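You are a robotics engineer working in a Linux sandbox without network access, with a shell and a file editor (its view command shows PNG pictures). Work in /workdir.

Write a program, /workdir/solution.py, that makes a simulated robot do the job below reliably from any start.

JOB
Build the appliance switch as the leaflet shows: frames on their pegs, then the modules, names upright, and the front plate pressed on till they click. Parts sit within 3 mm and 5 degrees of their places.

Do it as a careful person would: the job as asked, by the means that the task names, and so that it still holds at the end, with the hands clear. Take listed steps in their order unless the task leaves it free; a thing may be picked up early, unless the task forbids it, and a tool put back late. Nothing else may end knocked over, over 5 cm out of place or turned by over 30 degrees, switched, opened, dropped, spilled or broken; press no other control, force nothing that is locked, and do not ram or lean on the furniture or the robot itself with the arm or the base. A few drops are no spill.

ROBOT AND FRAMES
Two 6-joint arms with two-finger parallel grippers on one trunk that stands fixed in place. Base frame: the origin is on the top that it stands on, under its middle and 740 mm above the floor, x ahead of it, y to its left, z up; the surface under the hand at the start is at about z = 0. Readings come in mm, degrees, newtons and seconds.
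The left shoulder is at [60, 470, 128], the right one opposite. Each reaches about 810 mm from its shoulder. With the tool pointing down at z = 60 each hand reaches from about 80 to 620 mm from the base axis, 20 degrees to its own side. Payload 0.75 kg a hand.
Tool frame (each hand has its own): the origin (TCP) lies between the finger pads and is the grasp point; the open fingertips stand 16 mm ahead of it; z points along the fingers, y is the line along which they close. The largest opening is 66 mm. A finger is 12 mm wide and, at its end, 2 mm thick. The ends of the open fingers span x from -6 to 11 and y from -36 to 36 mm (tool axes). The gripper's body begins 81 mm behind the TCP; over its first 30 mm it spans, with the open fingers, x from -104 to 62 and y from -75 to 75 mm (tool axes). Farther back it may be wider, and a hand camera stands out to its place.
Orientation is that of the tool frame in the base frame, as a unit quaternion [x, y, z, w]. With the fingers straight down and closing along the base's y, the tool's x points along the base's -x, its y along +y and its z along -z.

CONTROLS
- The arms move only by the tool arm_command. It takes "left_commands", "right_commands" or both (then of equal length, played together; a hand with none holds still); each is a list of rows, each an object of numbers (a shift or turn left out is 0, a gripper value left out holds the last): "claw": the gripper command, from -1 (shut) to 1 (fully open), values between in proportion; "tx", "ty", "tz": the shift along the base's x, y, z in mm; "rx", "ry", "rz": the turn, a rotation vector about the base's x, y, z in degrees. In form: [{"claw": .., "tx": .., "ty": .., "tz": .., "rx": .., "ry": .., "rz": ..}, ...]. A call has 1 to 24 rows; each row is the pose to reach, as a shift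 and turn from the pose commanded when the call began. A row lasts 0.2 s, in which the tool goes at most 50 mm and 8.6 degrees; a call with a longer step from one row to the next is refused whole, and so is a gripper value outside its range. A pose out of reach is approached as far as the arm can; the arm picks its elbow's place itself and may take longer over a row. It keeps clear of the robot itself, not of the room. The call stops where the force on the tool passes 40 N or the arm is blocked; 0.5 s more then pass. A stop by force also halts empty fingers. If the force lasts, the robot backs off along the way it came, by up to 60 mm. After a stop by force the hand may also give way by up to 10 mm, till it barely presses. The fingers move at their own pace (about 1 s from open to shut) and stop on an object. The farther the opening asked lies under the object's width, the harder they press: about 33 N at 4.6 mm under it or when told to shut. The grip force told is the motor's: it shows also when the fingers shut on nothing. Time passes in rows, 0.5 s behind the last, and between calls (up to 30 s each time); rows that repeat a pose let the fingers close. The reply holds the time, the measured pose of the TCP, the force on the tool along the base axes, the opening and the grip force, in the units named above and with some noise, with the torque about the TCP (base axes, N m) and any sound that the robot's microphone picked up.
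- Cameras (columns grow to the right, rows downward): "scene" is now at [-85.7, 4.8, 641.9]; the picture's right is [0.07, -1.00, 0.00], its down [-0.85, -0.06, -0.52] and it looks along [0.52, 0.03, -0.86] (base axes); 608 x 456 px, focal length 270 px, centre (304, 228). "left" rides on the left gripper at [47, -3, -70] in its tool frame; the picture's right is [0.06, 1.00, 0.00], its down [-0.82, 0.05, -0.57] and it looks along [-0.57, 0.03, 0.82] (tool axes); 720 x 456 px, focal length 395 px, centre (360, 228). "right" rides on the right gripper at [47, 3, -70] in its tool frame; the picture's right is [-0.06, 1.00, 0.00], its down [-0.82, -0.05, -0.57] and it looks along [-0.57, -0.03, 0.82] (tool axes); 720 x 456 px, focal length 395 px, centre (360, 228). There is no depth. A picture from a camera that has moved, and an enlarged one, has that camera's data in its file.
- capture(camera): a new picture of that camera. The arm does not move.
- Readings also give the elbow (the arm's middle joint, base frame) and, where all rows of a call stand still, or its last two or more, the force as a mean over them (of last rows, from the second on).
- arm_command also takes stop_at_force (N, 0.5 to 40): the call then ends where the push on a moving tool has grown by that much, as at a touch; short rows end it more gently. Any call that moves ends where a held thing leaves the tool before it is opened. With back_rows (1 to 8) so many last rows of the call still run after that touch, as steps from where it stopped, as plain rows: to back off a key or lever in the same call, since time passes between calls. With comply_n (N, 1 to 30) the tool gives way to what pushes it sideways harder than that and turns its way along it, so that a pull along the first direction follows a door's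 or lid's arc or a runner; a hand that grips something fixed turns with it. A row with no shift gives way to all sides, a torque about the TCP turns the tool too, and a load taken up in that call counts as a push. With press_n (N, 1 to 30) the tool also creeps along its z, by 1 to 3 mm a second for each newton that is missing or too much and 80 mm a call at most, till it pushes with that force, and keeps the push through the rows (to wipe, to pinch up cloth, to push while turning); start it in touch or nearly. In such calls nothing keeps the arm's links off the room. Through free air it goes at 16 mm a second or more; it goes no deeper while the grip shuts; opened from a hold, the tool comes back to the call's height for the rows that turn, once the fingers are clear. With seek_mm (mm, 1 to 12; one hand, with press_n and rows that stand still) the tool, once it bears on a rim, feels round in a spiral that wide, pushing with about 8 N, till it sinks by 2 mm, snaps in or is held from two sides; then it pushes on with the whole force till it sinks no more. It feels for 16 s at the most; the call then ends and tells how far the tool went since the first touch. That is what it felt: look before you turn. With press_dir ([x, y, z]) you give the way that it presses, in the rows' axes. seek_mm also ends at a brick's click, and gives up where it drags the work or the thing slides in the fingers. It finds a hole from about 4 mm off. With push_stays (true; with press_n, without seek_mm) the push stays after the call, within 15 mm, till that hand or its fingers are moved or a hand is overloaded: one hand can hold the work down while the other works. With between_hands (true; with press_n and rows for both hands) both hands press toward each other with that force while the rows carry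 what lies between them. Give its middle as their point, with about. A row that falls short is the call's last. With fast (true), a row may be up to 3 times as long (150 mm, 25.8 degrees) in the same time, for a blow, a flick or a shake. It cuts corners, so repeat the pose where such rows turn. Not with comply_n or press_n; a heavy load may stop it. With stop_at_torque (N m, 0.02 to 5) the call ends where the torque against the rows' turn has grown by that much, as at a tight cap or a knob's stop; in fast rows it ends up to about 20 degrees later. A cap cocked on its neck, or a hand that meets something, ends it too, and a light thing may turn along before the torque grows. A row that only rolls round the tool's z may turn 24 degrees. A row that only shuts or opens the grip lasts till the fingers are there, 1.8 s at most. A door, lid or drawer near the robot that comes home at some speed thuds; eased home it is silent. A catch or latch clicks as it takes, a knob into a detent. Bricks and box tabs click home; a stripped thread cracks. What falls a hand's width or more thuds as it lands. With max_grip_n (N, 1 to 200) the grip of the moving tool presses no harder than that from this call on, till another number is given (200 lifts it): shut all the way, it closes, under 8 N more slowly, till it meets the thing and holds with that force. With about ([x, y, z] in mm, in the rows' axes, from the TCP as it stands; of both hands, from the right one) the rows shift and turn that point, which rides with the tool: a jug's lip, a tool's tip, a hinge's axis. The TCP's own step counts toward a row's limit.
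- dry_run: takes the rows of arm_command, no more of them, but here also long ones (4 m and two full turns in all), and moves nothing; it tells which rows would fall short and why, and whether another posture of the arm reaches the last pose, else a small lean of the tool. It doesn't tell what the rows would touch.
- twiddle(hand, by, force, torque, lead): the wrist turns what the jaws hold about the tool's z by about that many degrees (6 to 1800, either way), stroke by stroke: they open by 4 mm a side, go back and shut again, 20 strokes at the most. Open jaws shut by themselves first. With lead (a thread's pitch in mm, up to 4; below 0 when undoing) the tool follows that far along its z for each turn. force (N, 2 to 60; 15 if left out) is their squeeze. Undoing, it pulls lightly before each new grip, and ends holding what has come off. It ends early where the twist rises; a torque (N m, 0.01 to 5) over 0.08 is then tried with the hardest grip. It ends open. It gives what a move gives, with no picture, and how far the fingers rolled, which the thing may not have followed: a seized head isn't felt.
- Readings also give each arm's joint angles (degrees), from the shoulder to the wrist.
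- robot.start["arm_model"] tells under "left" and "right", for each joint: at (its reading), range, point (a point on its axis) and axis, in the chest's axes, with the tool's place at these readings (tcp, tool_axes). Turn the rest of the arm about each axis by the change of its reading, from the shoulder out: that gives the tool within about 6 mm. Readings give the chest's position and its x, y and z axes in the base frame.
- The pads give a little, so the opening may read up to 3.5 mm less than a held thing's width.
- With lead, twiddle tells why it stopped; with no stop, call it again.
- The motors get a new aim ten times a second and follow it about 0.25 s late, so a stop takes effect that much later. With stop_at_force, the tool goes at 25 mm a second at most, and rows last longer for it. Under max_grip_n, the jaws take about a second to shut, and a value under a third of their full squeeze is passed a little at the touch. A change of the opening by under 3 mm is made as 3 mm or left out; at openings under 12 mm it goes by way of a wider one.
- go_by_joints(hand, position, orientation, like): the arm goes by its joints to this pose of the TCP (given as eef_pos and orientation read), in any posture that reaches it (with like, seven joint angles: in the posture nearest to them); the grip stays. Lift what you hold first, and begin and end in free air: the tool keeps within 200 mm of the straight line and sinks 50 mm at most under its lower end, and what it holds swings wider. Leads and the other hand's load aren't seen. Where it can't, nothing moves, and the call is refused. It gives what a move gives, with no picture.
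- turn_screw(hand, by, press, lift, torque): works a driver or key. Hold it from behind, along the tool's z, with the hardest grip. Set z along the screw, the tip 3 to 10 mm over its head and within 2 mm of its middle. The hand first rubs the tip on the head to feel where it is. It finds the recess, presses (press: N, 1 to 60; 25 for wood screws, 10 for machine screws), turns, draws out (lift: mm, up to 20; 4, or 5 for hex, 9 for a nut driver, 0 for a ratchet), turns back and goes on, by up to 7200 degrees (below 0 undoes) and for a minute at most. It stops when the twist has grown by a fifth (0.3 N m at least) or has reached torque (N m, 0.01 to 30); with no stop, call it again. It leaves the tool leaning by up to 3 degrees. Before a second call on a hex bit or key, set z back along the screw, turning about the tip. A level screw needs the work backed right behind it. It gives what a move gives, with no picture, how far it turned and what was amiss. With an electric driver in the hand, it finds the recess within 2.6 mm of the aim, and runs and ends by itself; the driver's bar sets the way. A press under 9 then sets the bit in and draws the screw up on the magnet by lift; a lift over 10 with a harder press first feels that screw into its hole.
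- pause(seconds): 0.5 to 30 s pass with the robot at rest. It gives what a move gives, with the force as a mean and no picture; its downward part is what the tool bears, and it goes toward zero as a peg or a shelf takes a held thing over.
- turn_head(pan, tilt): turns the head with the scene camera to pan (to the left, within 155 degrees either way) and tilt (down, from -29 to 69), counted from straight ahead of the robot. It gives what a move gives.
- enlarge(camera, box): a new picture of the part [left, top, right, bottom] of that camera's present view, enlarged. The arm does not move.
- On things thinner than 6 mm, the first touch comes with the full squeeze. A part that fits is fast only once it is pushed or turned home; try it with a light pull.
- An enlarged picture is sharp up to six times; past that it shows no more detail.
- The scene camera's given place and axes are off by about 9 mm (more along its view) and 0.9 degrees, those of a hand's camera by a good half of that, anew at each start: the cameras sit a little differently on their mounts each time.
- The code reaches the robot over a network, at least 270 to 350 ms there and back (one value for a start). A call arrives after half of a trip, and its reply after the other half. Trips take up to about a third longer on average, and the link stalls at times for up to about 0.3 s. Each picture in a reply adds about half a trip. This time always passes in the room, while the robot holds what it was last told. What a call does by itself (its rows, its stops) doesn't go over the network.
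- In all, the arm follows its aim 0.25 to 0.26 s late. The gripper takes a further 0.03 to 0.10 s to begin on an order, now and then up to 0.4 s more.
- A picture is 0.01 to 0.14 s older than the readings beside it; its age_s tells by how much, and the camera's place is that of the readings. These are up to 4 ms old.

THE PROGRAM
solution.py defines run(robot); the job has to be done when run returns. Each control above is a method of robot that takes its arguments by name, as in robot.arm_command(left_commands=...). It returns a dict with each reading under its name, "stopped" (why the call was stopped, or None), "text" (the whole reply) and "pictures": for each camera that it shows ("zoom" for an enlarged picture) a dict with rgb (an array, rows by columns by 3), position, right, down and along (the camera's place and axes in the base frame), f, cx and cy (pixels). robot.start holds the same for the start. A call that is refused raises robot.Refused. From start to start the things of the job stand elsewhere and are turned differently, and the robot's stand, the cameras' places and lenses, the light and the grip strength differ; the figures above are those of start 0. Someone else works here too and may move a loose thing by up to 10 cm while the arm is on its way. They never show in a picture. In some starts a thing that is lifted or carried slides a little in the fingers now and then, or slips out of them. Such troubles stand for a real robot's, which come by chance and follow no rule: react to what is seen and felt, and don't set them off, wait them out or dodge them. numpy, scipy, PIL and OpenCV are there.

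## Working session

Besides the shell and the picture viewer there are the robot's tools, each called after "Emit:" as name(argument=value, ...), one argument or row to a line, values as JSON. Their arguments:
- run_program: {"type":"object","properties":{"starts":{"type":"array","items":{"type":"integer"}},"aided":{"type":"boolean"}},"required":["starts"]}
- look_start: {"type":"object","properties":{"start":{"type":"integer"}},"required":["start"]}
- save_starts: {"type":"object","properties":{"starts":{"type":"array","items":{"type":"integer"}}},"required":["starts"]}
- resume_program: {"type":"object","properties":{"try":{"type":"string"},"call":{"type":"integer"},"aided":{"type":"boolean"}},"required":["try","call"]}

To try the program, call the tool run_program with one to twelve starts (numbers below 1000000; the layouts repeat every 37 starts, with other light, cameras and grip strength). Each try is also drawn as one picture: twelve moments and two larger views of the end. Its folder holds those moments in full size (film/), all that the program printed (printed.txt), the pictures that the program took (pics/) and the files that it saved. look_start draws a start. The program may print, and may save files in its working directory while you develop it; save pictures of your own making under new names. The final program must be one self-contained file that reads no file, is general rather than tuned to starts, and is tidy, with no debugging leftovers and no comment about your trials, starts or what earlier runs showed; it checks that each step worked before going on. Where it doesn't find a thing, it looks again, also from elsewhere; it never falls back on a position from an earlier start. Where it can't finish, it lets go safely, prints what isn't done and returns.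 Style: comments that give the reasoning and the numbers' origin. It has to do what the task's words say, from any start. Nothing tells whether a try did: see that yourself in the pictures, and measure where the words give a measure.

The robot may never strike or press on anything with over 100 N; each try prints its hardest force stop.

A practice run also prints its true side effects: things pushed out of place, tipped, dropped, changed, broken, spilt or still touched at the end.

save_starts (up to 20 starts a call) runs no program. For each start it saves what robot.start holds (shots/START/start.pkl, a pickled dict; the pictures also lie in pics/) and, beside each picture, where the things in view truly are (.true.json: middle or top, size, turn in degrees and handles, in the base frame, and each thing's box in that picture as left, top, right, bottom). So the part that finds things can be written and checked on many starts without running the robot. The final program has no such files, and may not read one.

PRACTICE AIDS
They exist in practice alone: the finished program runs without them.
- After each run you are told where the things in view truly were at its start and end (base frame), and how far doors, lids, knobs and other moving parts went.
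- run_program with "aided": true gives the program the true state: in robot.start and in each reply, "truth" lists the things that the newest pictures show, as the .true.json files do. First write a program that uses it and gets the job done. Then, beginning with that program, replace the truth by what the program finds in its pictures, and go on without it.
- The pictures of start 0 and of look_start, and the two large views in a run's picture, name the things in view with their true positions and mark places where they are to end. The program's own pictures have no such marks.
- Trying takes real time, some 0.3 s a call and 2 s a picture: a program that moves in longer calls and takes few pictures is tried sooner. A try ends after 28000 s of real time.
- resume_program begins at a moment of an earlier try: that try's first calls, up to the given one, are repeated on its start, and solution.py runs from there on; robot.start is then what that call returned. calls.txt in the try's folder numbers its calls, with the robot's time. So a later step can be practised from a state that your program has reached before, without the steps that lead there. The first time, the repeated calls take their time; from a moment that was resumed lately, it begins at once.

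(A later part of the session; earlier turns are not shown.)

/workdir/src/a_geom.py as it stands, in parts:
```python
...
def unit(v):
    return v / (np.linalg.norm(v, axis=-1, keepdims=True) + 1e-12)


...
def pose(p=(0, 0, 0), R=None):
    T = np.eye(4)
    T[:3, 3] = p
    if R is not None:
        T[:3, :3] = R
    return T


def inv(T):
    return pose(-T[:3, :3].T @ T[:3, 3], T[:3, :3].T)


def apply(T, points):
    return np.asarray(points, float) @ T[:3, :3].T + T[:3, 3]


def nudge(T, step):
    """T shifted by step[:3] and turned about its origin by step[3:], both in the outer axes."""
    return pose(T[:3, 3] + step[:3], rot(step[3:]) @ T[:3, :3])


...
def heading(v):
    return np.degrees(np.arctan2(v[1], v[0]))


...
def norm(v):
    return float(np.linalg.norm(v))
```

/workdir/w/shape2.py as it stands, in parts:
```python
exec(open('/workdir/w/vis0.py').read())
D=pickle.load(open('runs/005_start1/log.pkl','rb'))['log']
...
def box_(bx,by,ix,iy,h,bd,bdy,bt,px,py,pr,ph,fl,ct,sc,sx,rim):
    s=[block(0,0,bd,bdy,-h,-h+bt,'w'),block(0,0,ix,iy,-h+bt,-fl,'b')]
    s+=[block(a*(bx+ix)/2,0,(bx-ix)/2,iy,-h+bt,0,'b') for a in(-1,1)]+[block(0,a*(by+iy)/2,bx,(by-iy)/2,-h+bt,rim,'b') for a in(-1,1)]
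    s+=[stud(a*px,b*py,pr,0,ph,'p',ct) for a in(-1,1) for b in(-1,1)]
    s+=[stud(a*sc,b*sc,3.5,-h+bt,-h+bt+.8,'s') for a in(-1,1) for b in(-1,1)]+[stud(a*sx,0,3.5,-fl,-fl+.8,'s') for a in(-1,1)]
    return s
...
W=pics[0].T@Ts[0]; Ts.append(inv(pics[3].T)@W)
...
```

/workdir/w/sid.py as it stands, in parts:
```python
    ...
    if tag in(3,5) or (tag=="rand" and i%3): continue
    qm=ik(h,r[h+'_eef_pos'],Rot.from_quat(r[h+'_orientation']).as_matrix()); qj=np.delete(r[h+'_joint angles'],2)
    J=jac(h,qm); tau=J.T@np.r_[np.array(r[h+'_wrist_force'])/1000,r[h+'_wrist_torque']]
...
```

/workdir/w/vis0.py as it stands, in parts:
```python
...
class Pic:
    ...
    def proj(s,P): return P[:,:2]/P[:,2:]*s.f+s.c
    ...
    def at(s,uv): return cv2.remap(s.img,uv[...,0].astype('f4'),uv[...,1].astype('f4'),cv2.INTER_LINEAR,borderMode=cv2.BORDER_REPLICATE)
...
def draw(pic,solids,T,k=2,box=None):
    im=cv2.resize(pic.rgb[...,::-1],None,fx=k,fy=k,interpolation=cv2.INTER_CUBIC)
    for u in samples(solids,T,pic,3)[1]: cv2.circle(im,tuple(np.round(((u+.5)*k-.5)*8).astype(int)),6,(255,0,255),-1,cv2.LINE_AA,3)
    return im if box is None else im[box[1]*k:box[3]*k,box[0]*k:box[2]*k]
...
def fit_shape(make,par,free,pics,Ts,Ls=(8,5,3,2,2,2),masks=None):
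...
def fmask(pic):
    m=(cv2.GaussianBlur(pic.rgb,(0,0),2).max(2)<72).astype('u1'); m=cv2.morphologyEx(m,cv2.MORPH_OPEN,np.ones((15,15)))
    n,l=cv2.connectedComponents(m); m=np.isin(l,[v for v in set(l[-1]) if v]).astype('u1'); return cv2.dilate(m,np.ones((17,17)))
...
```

View /workdir/w/a.png

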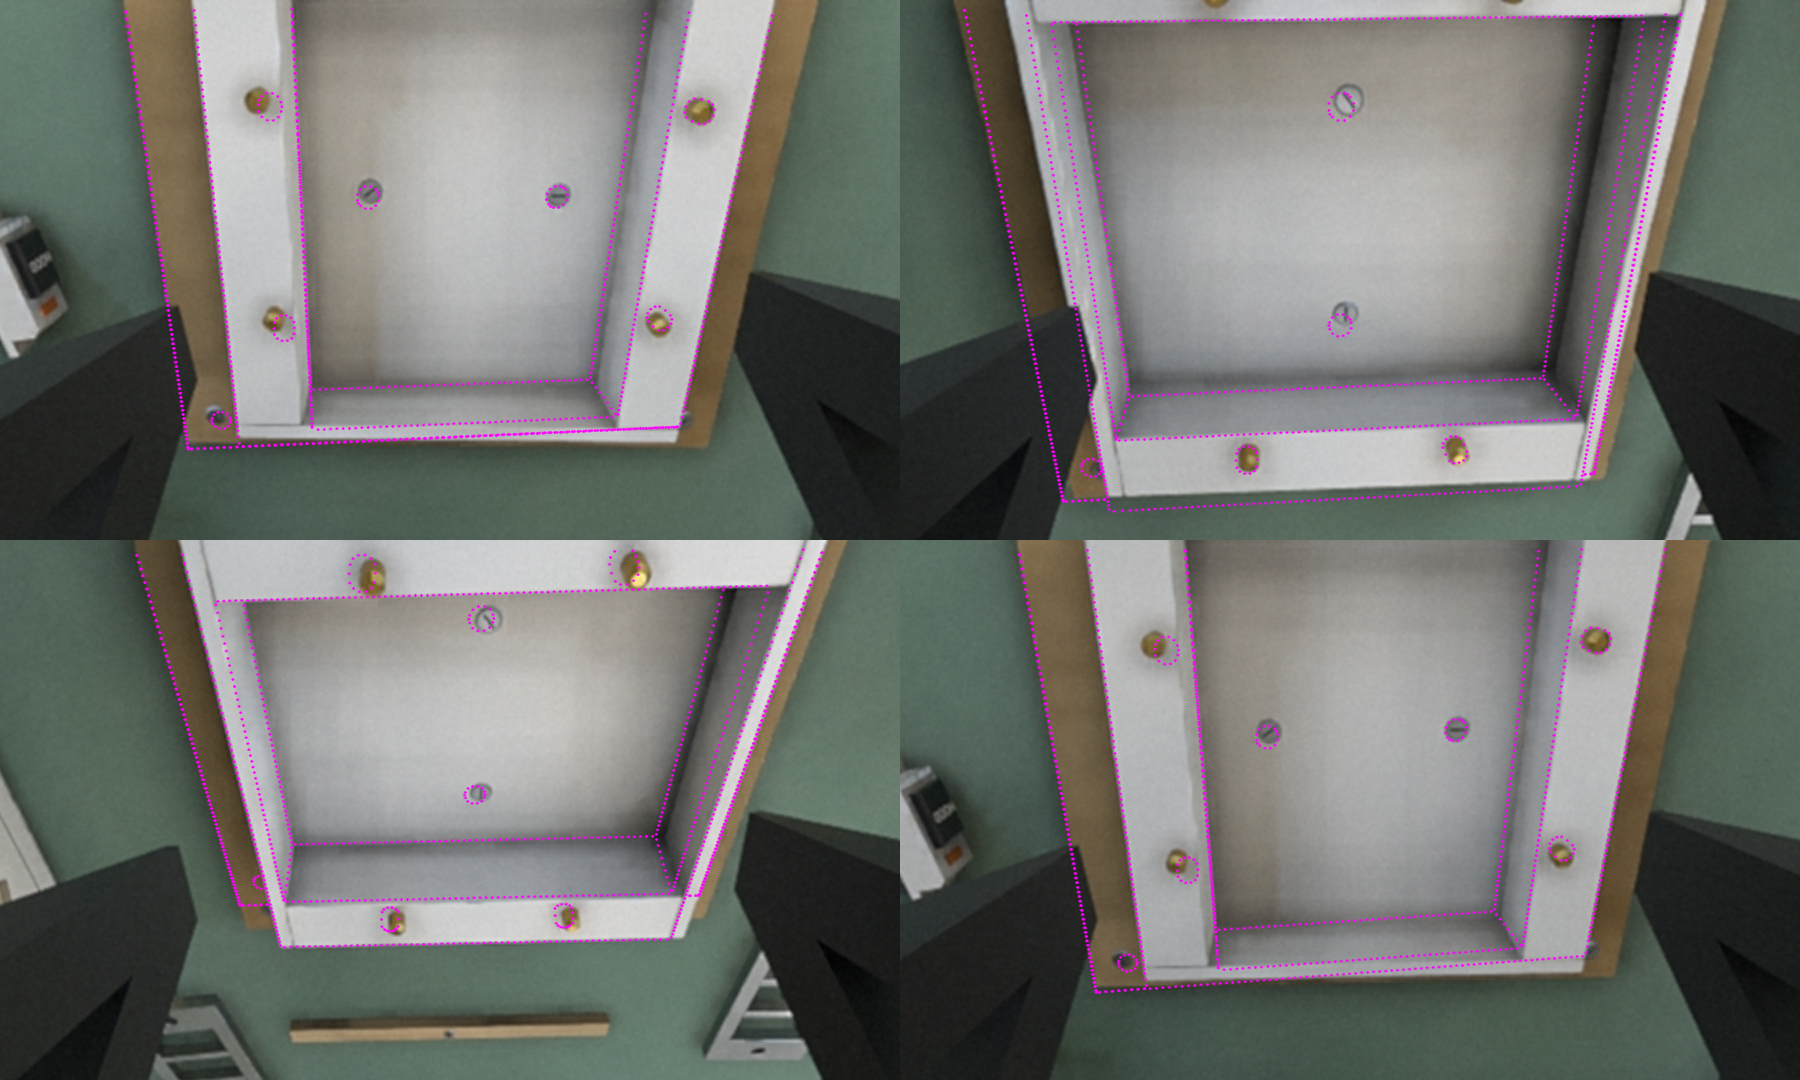

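View /workdir/w/b.png

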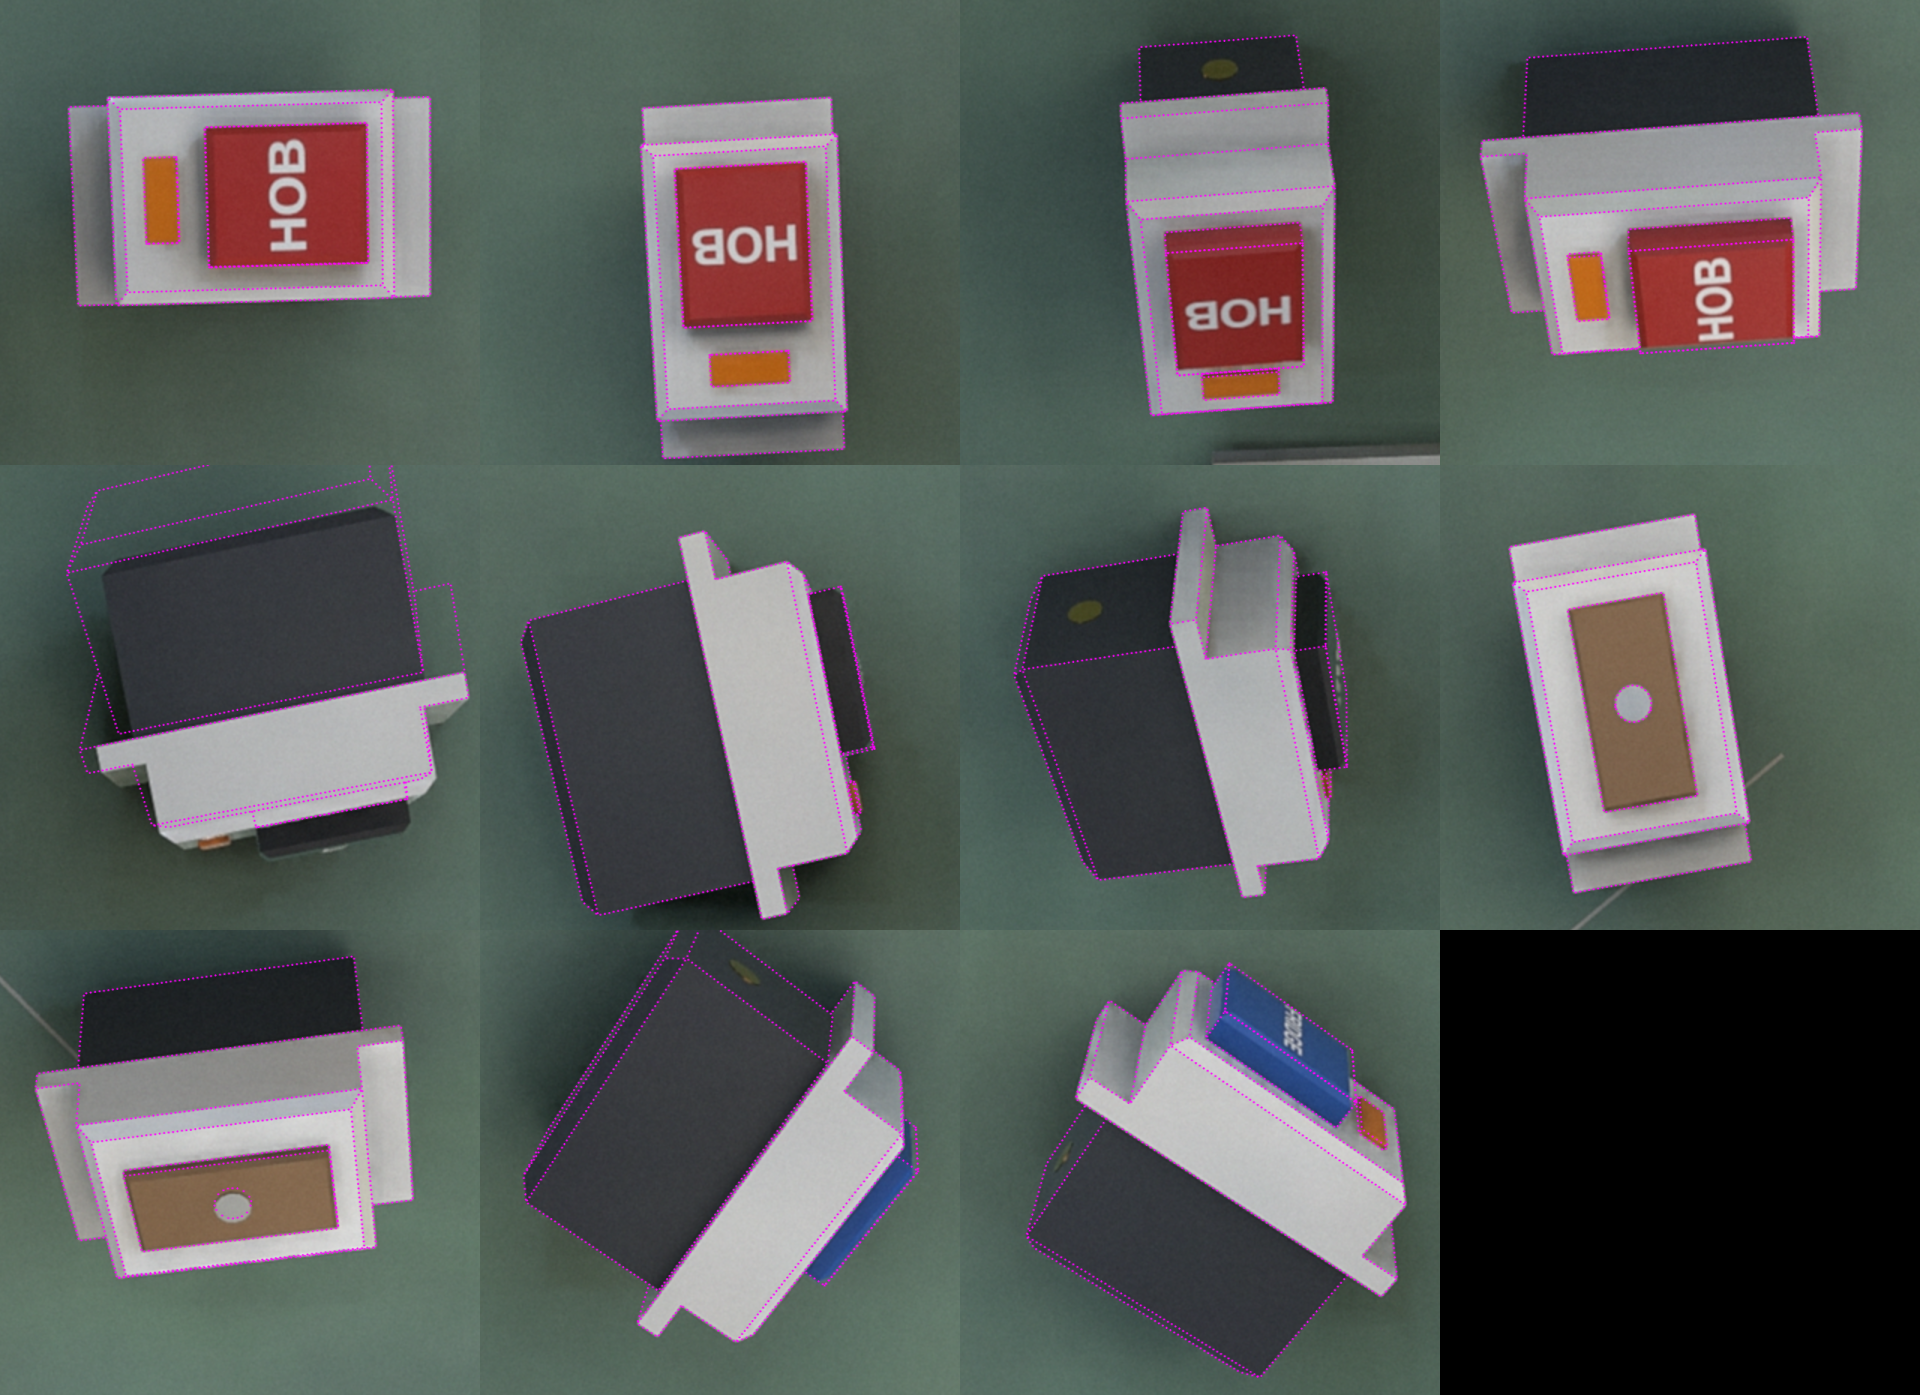

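```bash
cd /workdir; cat > w/shape2b.py <<'EOF'
src=open('/workdir/w/shape2.py').read()
exec(src.split("P=[(58")[0])
from scipy.optimize import least_squares
pics=[Pic(D[i]['pic']) for i in(9,10,11,7)]
off=[(0,0),(900,0),(0,540),(900,540)]
# name,sx,sy,u,v  (object x = base -y, object y = base +x)
O=[[('peg',1,-1,257,100),('peg',-1,-1,700,111),('peg',1,1,272,319),('peg',-1,1,659,322),('out',1,1,238,437),('out',-1,1,679,442),('in',1,1,300,424),('in',-1,1,619,428),('bd',1,1,189,441),('bd',-1,1,709,446),('fs',1,0,370,192),('fs',-1,0,558,195),('bs',1,1,215,414),('bs',-1,1,686,421)],
[('peg',-1,1,1248,461),('peg',-1,-1,1458,455),('out',-1,1,1108,496),('out',-1,-1,1591,479),('in',-1,1,1116,439),('in',-1,-1,1585,421),('bd',-1,1,1073,497),('bd',-1,-1,1604,478),('fs',1,0,1349,100),('fs',-1,0,1345,313),('in',1,1,1040,21),('in',1,-1,1679,13)],
[('peg',1,1,374,580),('peg',1,-1,638,575),('peg',-1,1,397,926),('peg',-1,-1,571,922),('out',-1,1,281,946),('out',-1,-1,686,937),('in',-1,1,286,903),('in',-1,-1,686,896),('bd',-1,1,247,928),('bd',-1,-1,703,918),('fs',1,0,487,619),('fs',-1,0,481,793),('in',1,1,216,602),('in',1,-1,788,585)],
[('peg',1,-1,1153,644),('peg',-1,-1,1596,640),('peg',1,1,1177,861),('peg',-1,1,1562,852),('out',1,1,1146,979),('out',-1,1,1583,972),('in',1,1,1206,965),('in',-1,1,1523,958),('bd',1,1,1098,985),('bd',-1,1,1614,975),('fs',1,0,1268,732),('fs',-1,0,1456,729),('bs',1,1,1123,960),('bs',-1,1,1590,949)]]
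W0=pose([291,31,38],rot(Z*-92.5))
def pt(n,a,b,x):
    bx,by,ix,iy,bd,dz,fl,sx,sc=x[:9]
    return dict(peg=(58*a,30*b,6),out=(bx*a,by*b,0),bd=(bd*a,bd*b,-dz),fs=(sx*a,0,-fl),bs=(sc*a,sc*b,-dz+.5)).get(n,(ix*a,iy*b,0))
def res(x):
    r=[]
    for i,p in enumerate(pics):
        T=inv(p.T)@nudge(W0,x[9+6*i:15+6*i]); r.append((p.proj(apply(T,[pt(*o[:3],x) for o in O[i]]))-((np.array([o[3:] for o in O[i]])-off[i])/2+[149.75,-.25])).ravel())
    return np.concatenate(r)
s=least_squares(res,np.r_[70,70,50,65,92,32,30,30,82,np.zeros(24)],loss='soft_l1'); print(s.x[:9],abs(s.fun).max()); print(s.x[9:].reshape(4,6))
Ts=[inv(p.T)@nudge(W0,s.x[9+6*i:15+6*i]) for i,p in enumerate(pics)]
bx,by,ix,iy,bd,dz,fl,sx,sc=s.x[:9]
par=dict(bx=bx,by=by,ix=ix,iy=iy,h=42,bd=bd,bdy=bd,bt=42-dz,px=58,py=30,pr=3,ph=7,fl=fl,ct=1,sc=sc,sx=sx,rim=0)
par,Ts=fit_shape(lambda i,**p:box_(**p),par,['bx','by','ix','iy','bd','bdy','bt','pr','ph','fl','sc','sx','ct','py'],pics,Ts,masks=[fmask(p) for p in pics],Ls=(4,3,3,2,2))
for p,T in zip(pics,Ts): W=p.T@T; print(W[:3,3],W[:3,2],heading(W[:3,0]))
ims=[draw(p,box_(**par),T,2,(150,0,600,270)) for p,T in zip(pics,Ts)]
cv2.imwrite('w/a.png',np.vstack([np.hstack(ims[:2]),np.hstack(ims[2:])]))
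EOF
python3 w/shape2b.py; python3 - <<'EOF'
import pickle,cv2,numpy as np
D=pickle.load(open('/workdir/runs/005_start1/log.pkl','rb'))['log']
ims=[(np.clip(D[i]['pic']['rgb'][100:,:,::-1]/255.*1.8,0,1)**0.7*255).astype('u1') for i in (24,25,26,27)]
ims=[cv2.resize(i,None,fx=1.35,fy=1.35) for i in ims]
cv2.imwrite('/workdir/w/b.png',np.vstack([np.hstack(ims[:2]),np.hstack(ims[2:])]))
EOF
```

```text
[ 73.98  74.79  52.87  69.6  101.84  39.14  31.07  30.29  90.32] 6.287960484291233
[[ 0.23  2.25  2.7  -1.37  1.31  0.06]
 [-1.63  0.1  -2.14 -0.86 -1.18 -0.27]
 [-2.56  1.55 -6.2  -0.89  0.62  0.52]
 [ 0.97  3.4   2.13 -1.66  1.19  0.07]]
4 med 0.388 {'bx': 73.98, 'by': 74.79, 'ix': 52.87, 'iy': 69.6, 'bd': 101.84, 'bdy': 101.84, 'bt': 2.86, 'pr': 3.0, 'ph': 7.0, 'fl': 31.07, 'sc': 90.32, 'sx': 30.29, 'ct': 1.0, 'py': 30.0}
3 med 0.174 {'bx': 72.9, 'by': 73.02, 'ix': 52.1, 'iy': 68.22, 'bd': 101.53, 'bdy': 95.78, 'bt': 3.26, 'pr': 2.81, 'ph': 7.26, 'fl': 31.01, 'sc': 87.82, 'sx': 29.8, 'ct': 0.96, 'py': 30.01}
3 med 0.214 {'bx': 72.85, 'by': 72.95, 'ix': 52.07, 'iy': 68.19, 'bd': 102.01, 'bdy': 97.29, 'bt': 1.73, 'pr': 2.87, 'ph': 7.37, 'fl': 31.15, 'sc': 88.23, 'sx': 30.01, 'ct': 1.18, 'py': 30.01}
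2 med 0.19 {'bx': 72.87, 'by': 72.95, 'ix': 52.09, 'iy': 68.21, 'bd': 102.17, 'bdy': 97.32, 'bt': 1.41, 'pr': 2.86, 'ph': 7.63, 'fl': 31.27, 'sc': 88.19, 'sx': 30.28, 'ct': 1.37, 'py': 30.01}
2 med 0.187 {'bx': 72.87, 'by': 72.94, 'ix': 52.1, 'iy': 68.21, 'bd': 102.2, 'bdy': 97.34, 'bt': 1.33, 'pr': 2.86, 'ph': 7.83, 'fl': 31.28, 'sc': 88.16, 'sx': 30.31, 'ct': 1.56, 'py': 30.02}
[291.84  33.39  41.26] [0.   0.03 1.  ] -92.72744104025644
[290.29  29.77  41.07] [-0.01  0.04  1.  ] -92.5643801591939
[288.99  29.53  37.23] [0.01 0.04 1.  ] -92.01808636373856
[292.39  34.43  41.77] [0.   0.03 1.  ] -92.69795611411536
```

View /workdir/w/b.png

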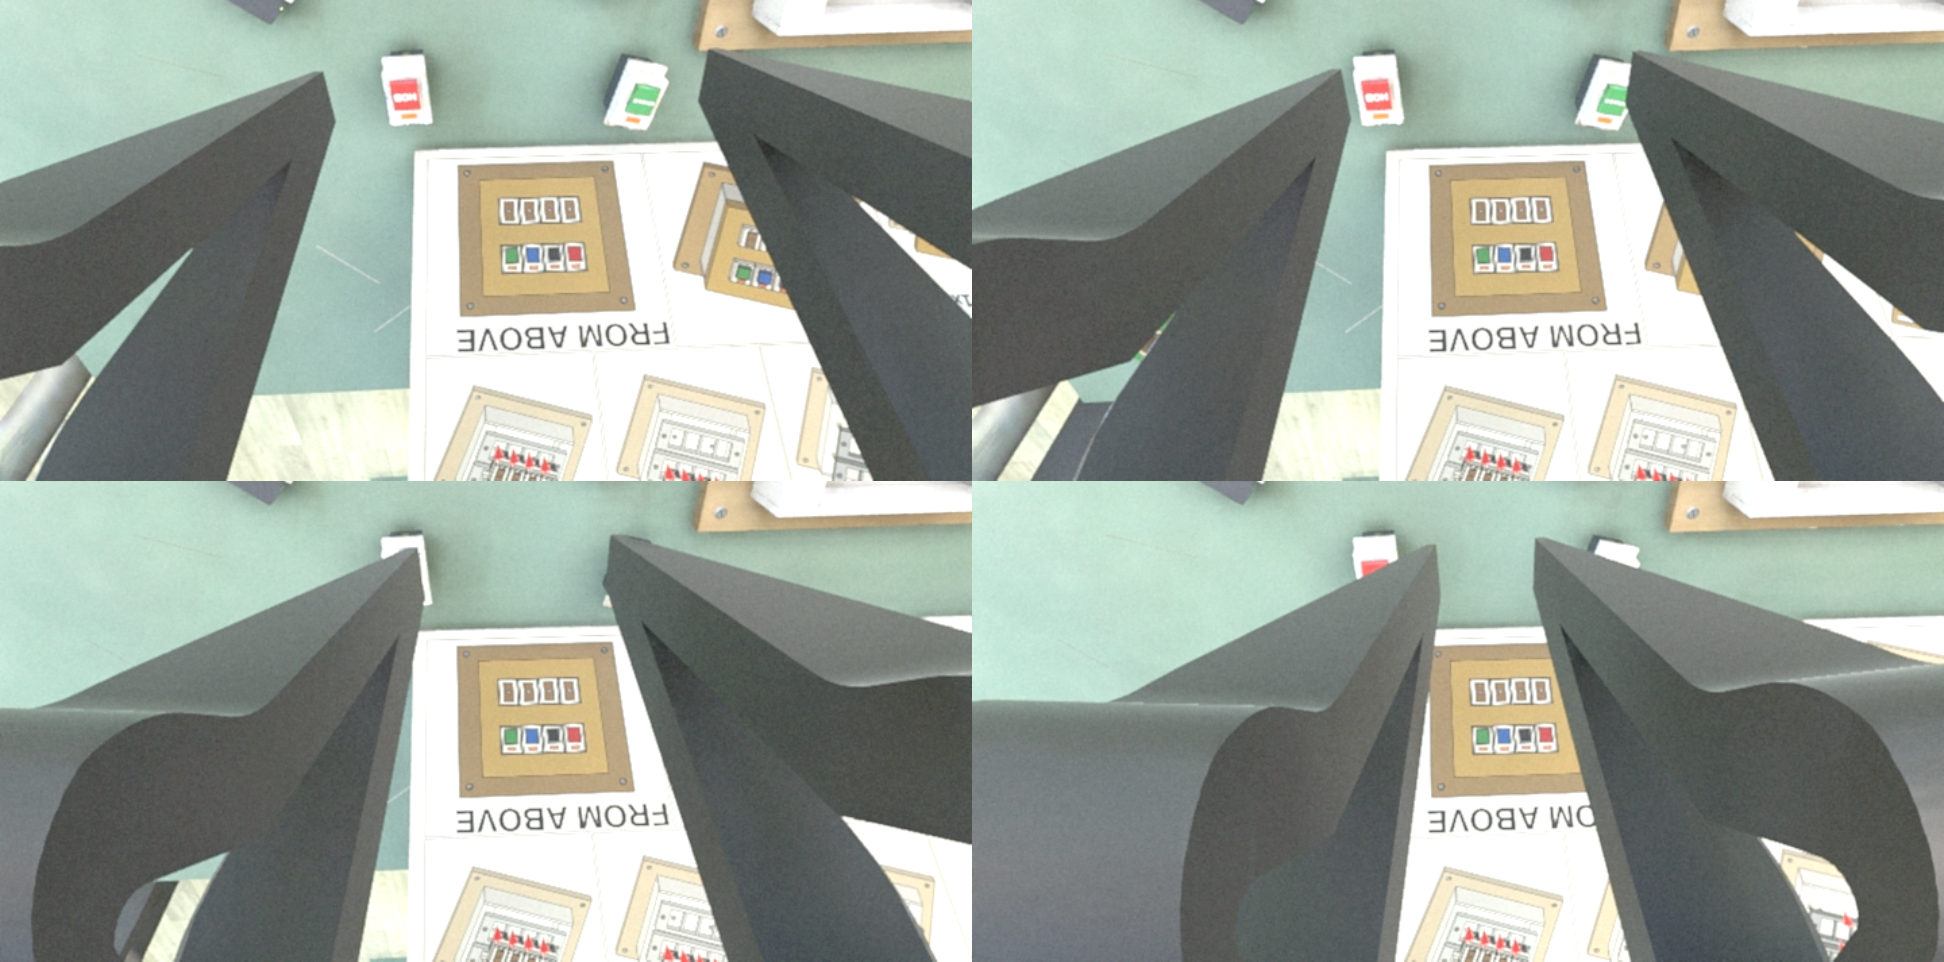

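```bash
cd /workdir; python3 - <<'EOF'
import pickle,cv2,numpy as np
ims=[]
for s in range(37):
    d=pickle.load(open(f'shots/{s}/start.pkl','rb'))
    im=d['pictures']['right' if s%2==0 or s<12 else 'left']['rgb'][:228,120:600,::-1].copy(); cv2.putText(im,str(s),(2,220),0,0.6,(0,0,255),2); ims.append(im)
ims=[ims[i] for i in list(range(0,12))+list(range(21,33))]
cv2.imwrite('w/a.png',np.vstack([np.hstack(ims[i:i+4]) for i in range(0,24,4)]))
EOF
```

```text
(no output)
```

View /workdir/w/a.png

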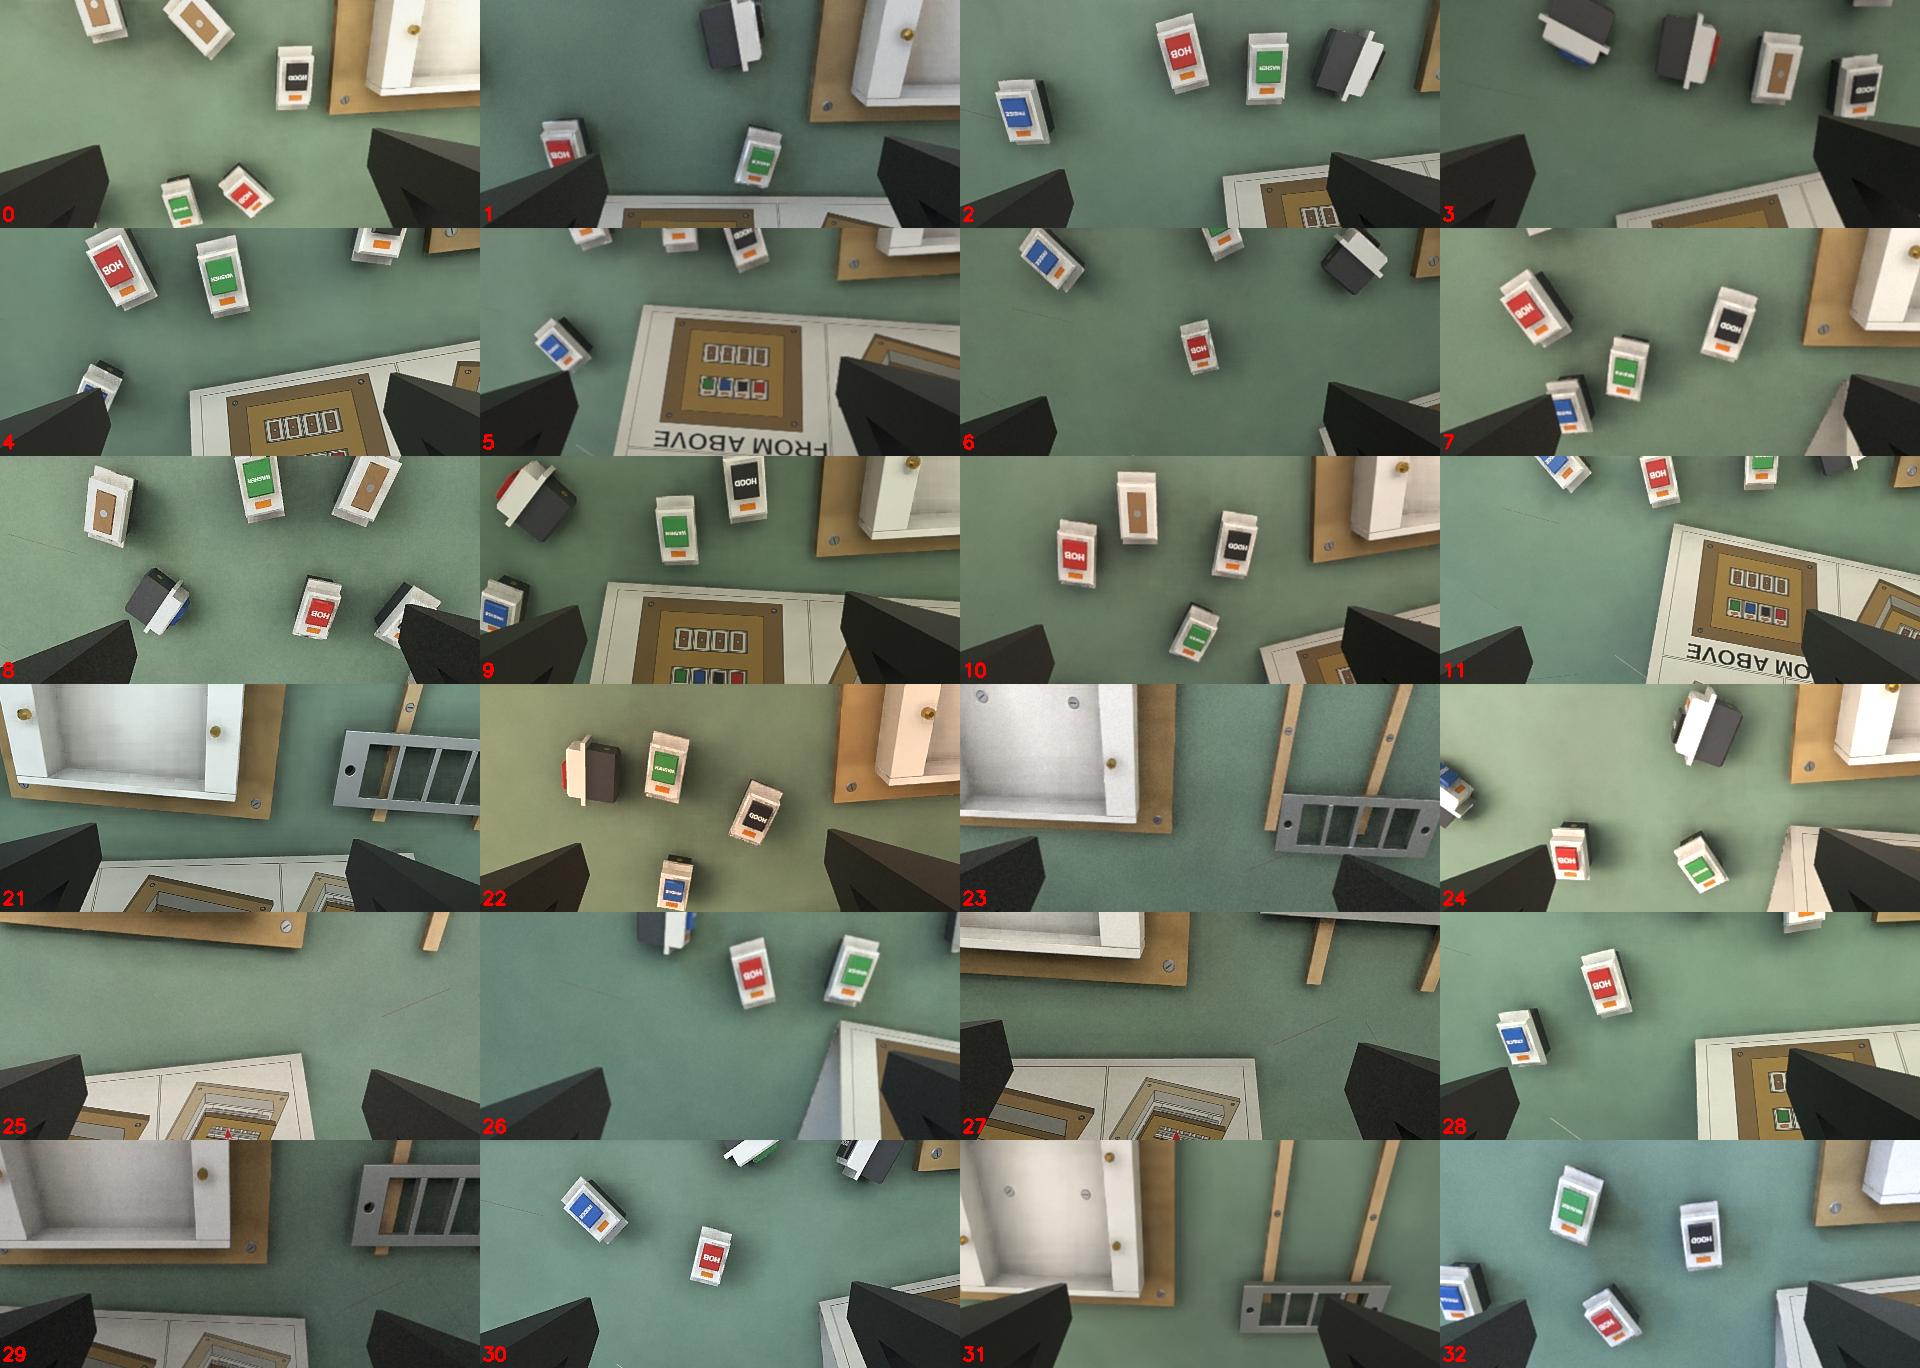

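```bash
cd /workdir; cat > src/b_shapes.py <<'EOF'


# ---------------------------------------------------------------------------------------------
# Shapes. Each thing is a list of convex solids, with sizes measured from close pictures. A thing's
# x runs along a row of windows (to the robot's right once built), y away from the robot, z up.
# ---------------------------------------------------------------------------------------------

def opponent(rgb):
    """Brightness and two colour differences; colour counts double, as shading leaves it alone."""
    mix = np.array([[.58, .58, .58], [1.41, -1.41, 0], [.82, .82, -1.63]], np.float32)
    return np.asarray(rgb, np.float32) @ mix.T


# RGB of faces that look up and of those that look sideways, once a picture is scaled so that the
# bench has the colour BENCH. Upright metal faces mirror the bench and are dark.
BENCH = np.array([100.0, 128.0, 108.0])
PAINT = {
    "bench": ((84, 108, 91), (84, 108, 91)),        # in the shade beside a thing
    "white": ((200, 200, 200), (160, 162, 162)),
    "hollow": ((165, 165, 165), (140, 140, 142)),
    "black": ((52, 52, 58), (36, 38, 40)),
    "red": ((165, 45, 45), (135, 35, 35)),
    "green": ((62, 138, 66), (48, 112, 52)),
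    "blue": ((48, 84, 168), (36, 66, 135)),
    "brown": ((150, 112, 76), (115, 85, 58)),
    "orange": ((205, 120, 40), (165, 95, 32)),
    "steel": ((138, 141, 147), (50, 62, 60)),
    "brass": ((155, 122, 48), (66, 64, 24)),
    "peg": ((140, 112, 45), (125, 100, 42)),
    "wood": ((142, 110, 64), (105, 82, 48)),
    "finger": ((38, 38, 38), (38, 38, 38)),
}
PAINTS = list(PAINT)
TONES = opponent(list(PAINT.values()))


class Solid:
    """A convex solid through a stack of rings that each have the same number of corners."""

    def __init__(self, rings, paint, smooth=False):
        rings = np.array(rings, float)
        k, n = rings.shape[:2]
        self.corners = v = rings.reshape(-1, 3)
        self.paint, self.smooth = PAINTS.index(paint), smooth
        self.centre = v.mean(0)
        self.radius = np.linalg.norm(v - self.centre, axis=1).max()
        faces = [list(range(n)), list(range((k - 1) * n, k * n))]
        faces += [[r * n + i, r * n + (i + 1) % n, (r + 1) * n + (i + 1) % n, (r + 1) * n + i]
                  for r in range(k - 1) for i in range(n)]
        normals = np.array([unit(np.cross(v[f[2]] - v[f[0]], v[f[-1]] - v[f[1]])) for f in faces])
        middles = np.array([v[f].mean(0) for f in faces])
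        self.normals = normals * np.sign(((middles - self.centre) * normals).sum(1))[:, None]
        self.offsets = (self.normals * middles).sum(1)
        beside = {}
        for j, face in enumerate(faces):
            for ends in zip(face, face[1:] + face[:1]):
                beside.setdefault(tuple(sorted(ends)), []).append(j)
        self.edges, self.edge_faces = np.array(list(beside)), np.array(list(beside.values()))


def block(x, y, hx, hy, z0, z1, paint, top=0.0, foot=0.0):
    """A cuboid round (x, y) with half sizes hx, hy, chamfered at its top and foot."""
    levels = [(z0, foot), (z0 + foot, 0)] if foot else [(z0, 0)]
    levels += [(z1 - top, 0), (z1, top)] if top else [(z1, 0)]
    signs = ((-1, -1), (1, -1), (1, 1), (-1, 1))
    return Solid([[(x + a * (hx - c), y + b * (hy - c), z) for a, b in signs] for z, c in levels],
                 paint)


def stud(x, y, r, z0, z1, paint, top=0.0):
    levels = [(z0, 0), (z1 - top, 0), (z1, top)] if top else [(z0, 0), (z1, 0)]
    turn = np.arange(12) * np.pi / 6
    return Solid([[(x + (r - c) * np.cos(a), y + (r - c) * np.sin(a), z) for a in turn]
                  for z, c in levels], paint, smooth=True)


BOTH = (-1, 1)
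ROW, PITCH = 30.0, 25.0     # the rows lie at y = +-ROW, a row's windows PITCH apart
BOX_TOP = 45.0              # the box's rim above the bench; the box's origin is in this plane
FRAME_TOP, PLATE_TOP = 8.0, 15.0
BODY, FLANGE, HEAD = 22.0, 3.0, 13.0    # a module below and above its flange's underside

BOX = ([block(0, 0, 98, 98, -BOX_TOP, -35, "wood"), block(0, 0, 52, 68.2, -35, -31, "hollow")]
       + [block(a * 62.5, 0, 10.5, 68.2, -35, 0, "white") for a in BOTH]
       + [block(0, a * 70.6, 73, 2.4, -35, 0, "white") for a in BOTH]
       + [stud(a * 58, b * ROW, 2.9, 0, 7.8, "peg", 1.4) for a in BOTH for b in BOTH])

FRAME = ([block(0, a * 22.25, 66, 3.75, 0, FRAME_TOP, "steel") for a in BOTH]
         + [block(a * 57.05, 0, 8.95, 18.5, 0, FRAME_TOP, "steel") for a in BOTH]
         + [block(i * PITCH, 0, 1.9, 18.5, 0, FRAME_TOP, "steel") for i in (-1, 0, 1)]
         + [stud(a * 58, 0, 3.65, FRAME_TOP, FRAME_TOP + .02, "black") for a in BOTH])

PLATE = ([block(0, a * 60.3, 73, 12.7, 12, PLATE_TOP, "brass") for a in BOTH]
         + [block(a * 61.67, 0, 11.33, 47.6, 12, PLATE_TOP, "brass") for a in BOTH]
         + [block(0, 0, 50.34, 12.4, 12, PLATE_TOP, "brass")]
         + [block(a * 72, 0, 1, 73, 0, 12, "brass") for a in BOTH]
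         + [block(0, a * 72, 71, 1, 0, 12, "brass") for a in BOTH])

BLANK = [block(0, 0, 10.1, 18, -BODY, 0, "black", foot=2),
         block(0, 0, 12.1, 22.5, 0, FLANGE, "white"),
         block(0, 0, 12.1, 17, FLANGE, HEAD, "white", top=1.5)]

# The leaflet's far row from left to right; a name is upright when the orange lamp is at +y.
SWITCHES = ("red", "black", "blue", "green")
SHAPES = {name: BLANK + [block(0, -4, 7.9, 9.4, HEAD, 17, name, top=.6),
                         block(0, 11, 5, 2, HEAD, 13.8, "orange")] for name in SWITCHES}
SHAPES.update(fuse=BLANK + [block(0, 0, 6, 12.5, HEAD, 14.3, "brown"),
                            stud(0, 0, 2.25, 14.3, 14.8, "white")],
              module=BLANK, box=BOX, frame=FRAME, plate=PLATE)
EOF
cat > w/fing.py <<'EOF'
exec(open('/workdir/w/vis0.py').read())
from scipy.optimize import least_squares
D=pickle.load(open('runs/005_start1/log.pkl','rb'))['log']
items=[]
for s in range(37):
    d=pickle.load(open(f'shots/{s}/start.pkl','rb'))
    for h in('left','right'):
        p=Pic(d['pictures'][h]); items.append((p,h,66,len(items),inv(pose(d[h+'_eef_pos'],Rotation.from_quat(d[h+'_orientation']).as_matrix()))@p.T))
for h in('left','right'):
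    M=np.array([i[4] for i in items if i[1]==h]); print(h,M[:,:3,3].mean(0),M[:,:3,3].std(0)); np.set_printoptions(precision=4); print(Rotation.from_matrix(M[:,:3,:3]).mean().as_matrix().T); np.set_printoptions(precision=2)
NOM={h:pose(np.mean([i[4][:3,3] for i in items if i[1]==h],0),Rotation.from_matrix([i[4][:3,:3] for i in items if i[1]==h]).mean().as_matrix()) for h in('left','right')}
for i in(25,26,27): items.append((Pic(D[i]['pic']),'right',D[i]['r']['right_opening'],3,None))
# three silhouette lines per finger
def lines(x,o):
    xa,ya,xb,yb,yo,x1,y1,x2,y2,zt=x; out=[]
    for s in(-1,1):
        A=np.array([xa,s*(o/2+ya),zt]);B=np.array([xb,s*(o/2+yb),zt]);Ao=np.array([xa,s*(o/2+yo),zt])
        out+=[(A,B,s*1,8,.2,.85),(Ao,np.array([x1,s*(o/2+y1),-20]),-s,24,.06,1),(B,np.array([x2,s*(o/2+y2),-20]),s,24,.06,1)]
    P=np.vstack([a+(b-a)*np.linspace(t0,t1,n)[:,None] for a,b,_,n,t0,t1 in out]); Tn=np.vstack([np.tile(unit(b-a)*sg,(n,1)) for a,b,sg,n,_,_ in out]); return P,Tn
x=np.array([5,0,-6,0,1.5,14,13,-14,0.,16])
def geo(x,it,e):
    T=inv(nudge(NOM[it[1]],e)); P,Tn=lines(x,it[2]); uv=it[0].proj(apply(T,P)); t=unit(it[0].proj(apply(T,P+.1*Tn))-uv); return uv,np.c_[-t[:,1],t[:,0]]
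E=np.zeros((74,6))
def lum(p,uv): return np.log(p.at(uv).sum(-1)+30)
for j,it in enumerate(items[:74]):
    uv,n=geo(x,it,E[j]); g=np.stack(np.meshgrid(np.arange(-50,51,3),np.arange(-50,51,3)),-1).reshape(-1,2)
    sh=[]
    for half in(slice(0,56),slice(56,None)):
        q=uv[half][None]+g[:,None]; sc=np.clip(lum(it[0],q+n[half]*6)-lum(it[0],q-n[half]*6),-.8,.8); w=np.r_[np.ones(8)*3,np.ones(48)]; sh.append(g[(sc@w).argmax()])
    tgt=uv+np.repeat(sh,56,0); E[j]=least_squares(lambda e:np.r_[(geo(x,it,e)[0]-tgt)[np.r_[0:8,56:64]].ravel()/3,e/[4,4,4,.5,.5,.5]],E[j]).x
for L in(20,14,8,5,3,3):
    obs=[]
    for it in items:
        uv,n=geo(x,it,E[it[3]]); k=np.arange(-L,L+.1,.5); I=it[0].at(uv[:,None]+n[:,None]*k[:,None]).sum(-1); g=I[:,2:]-I[:,:-2]; g2=g/(I[:,:-2]+60); j=g2.argmax(1); i=np.arange(len(j))
        loc=np.clip(j[:,None]+np.arange(-2,3),0,g.shape[1]-1); gw=np.maximum(g[i[:,None],loc],0)**2+1e-6; d=(k[1:-1][loc]*gw).sum(1)/gw.sum(1)
        obs.append((uv+n*d[:,None],n,(g2[i,j]>.08)&(uv[:,0]>3)&(uv[:,0]<716)&(uv[:,1]<452)))
    def r1(x,it,o,e): return ((geo(x,it,e)[0]-o[0])*o[1]).sum(1)*o[2]
    for _ in range(3):
        H=np.diag(np.r_[np.ones(9)*.01,1e4,np.tile(1/np.array([3,3,3,.35,.35,.35])**2,74)]); b=-H@np.r_[np.zeros(10),E.ravel()]; rr=[]
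        for it,o in zip(items,obs):
            e=E[it[3]]; r=r1(x,it,o,e); J=np.array([(r1(x+d[:10]*1e-3,it,o,e+d[10:]*1e-3)-r)*1e3 for d in np.eye(16)]).T; w=1/(1+(r/(L/4))**2)*(3/L)**2; ix=np.r_[0:10,10+6*it[3]:16+6*it[3]]
            H[np.ix_(ix,ix)]+=J.T@(J*w[:,None]); b[ix]-=J.T@(w*r); rr.append(np.median(abs(r)))
        d=np.linalg.solve(H,b); x=x+d[:10]; E+=d[10:].reshape(-1,6)
    print(L,np.median(rr),np.max(rr),x)
print(E[::2].mean(0),E[::2].std(0)); print(E[1::2].mean(0),E[1::2].std(0)); print(abs(E).max(0)); print(np.round(rr,2))
ims=[]
for it in [items[i] for i in(0,1,8,75)]:
    im=it[0].rgb[...,::-1].copy()
    for u in geo(x,it,E[it[3]])[0]: cv2.circle(im,tuple(np.round(u).astype(int)),1,(255,0,255),-1)
    ims.append(im)
cv2.imwrite('w/a.png',np.vstack([np.hstack(ims[:2]),np.hstack(ims[2:])]))
pickle.dump(E,open('w/E.pkl','wb'))
EOF
time python3 w/fing.py
```

```text
left [ 47.25  -2.97 -70.65] [0.52 0.46 0.24]
[[ 0.0602  0.9982  0.0002]
 [-0.8169  0.0494 -0.5747]
 [-0.5737  0.0344  0.8184]]
right [ 47.32   2.99 -69.2 ] [0.6  0.53 0.24]
[[-0.0599  0.9982  0.0002]
 [-0.8168 -0.0489 -0.5748]
 [-0.5737 -0.0346  0.8183]]
20 0.4377158552716941 2.235433132999939 [  9.22  -0.19  -0.57  -0.25   1.18  17.47  13.93 -10.57   1.7   16.  ]
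14 0.2674752753876466 0.6909763452924242 [  8.67  -0.21  -0.63  -0.25   3.07  16.76  16.19 -12.37   2.66  16.  ]
8 0.1732176939535881 0.37323581232793945 [  8.86  -0.12  -0.78  -0.16   2.38  16.44  16.85 -13.4    3.22  16.  ]
5 0.13770590527496973 0.3831880498159227 [  8.88  -0.06  -0.88  -0.09   2.13  16.33  16.98 -13.67   3.38  16.  ]
3 0.10956662456415889 0.31115200288576783 [  8.9   -0.03  -0.92  -0.07   2.02  16.31  16.96 -13.79   3.46  16.  ]
3 0.11496742966061871 0.328798553138125 [  8.87  -0.02  -0.93  -0.06   2.07  16.31  16.94 -13.77   3.44  16.  ]
[-0.3   0.03  0.26 -0.19 -0.03 -0.11] [4.54 3.44 6.   0.26 0.31 0.31]
[ 0.3   0.05 -0.82  0.09  0.02  0.13] [3.01 3.39 5.33 0.24 0.25 0.29]
[12.4   9.52 15.22  0.66  0.79  1.1 ]
[0.14 0.11 0.1  0.2  0.12 0.1  0.12 0.13 0.1  0.07 0.15 0.12 0.16 0.09 0.19 0.13 0.11 0.1  0.1  0.09 0.1  0.1  0.09 0.12 0.14 0.09 0.13 0.1  0.14 0.14 0.13 0.1  0.12 0.15 0.1  0.15 0.14 0.11 0.12
 0.16 0.08 0.14 0.1  0.09 0.16 0.07 0.09 0.12 0.11 0.12 0.11 0.11 0.12 0.15 0.12 0.11 0.1  0.11 0.12 0.09 0.07 0.1  0.14 0.08 0.13 0.1  0.09 0.12 0.1  0.12 0.1  0.1  0.1  0.2  0.17 0.33 0.22]
real	0m12.216s
user	0m11.261s
sys	0m0.852s
```

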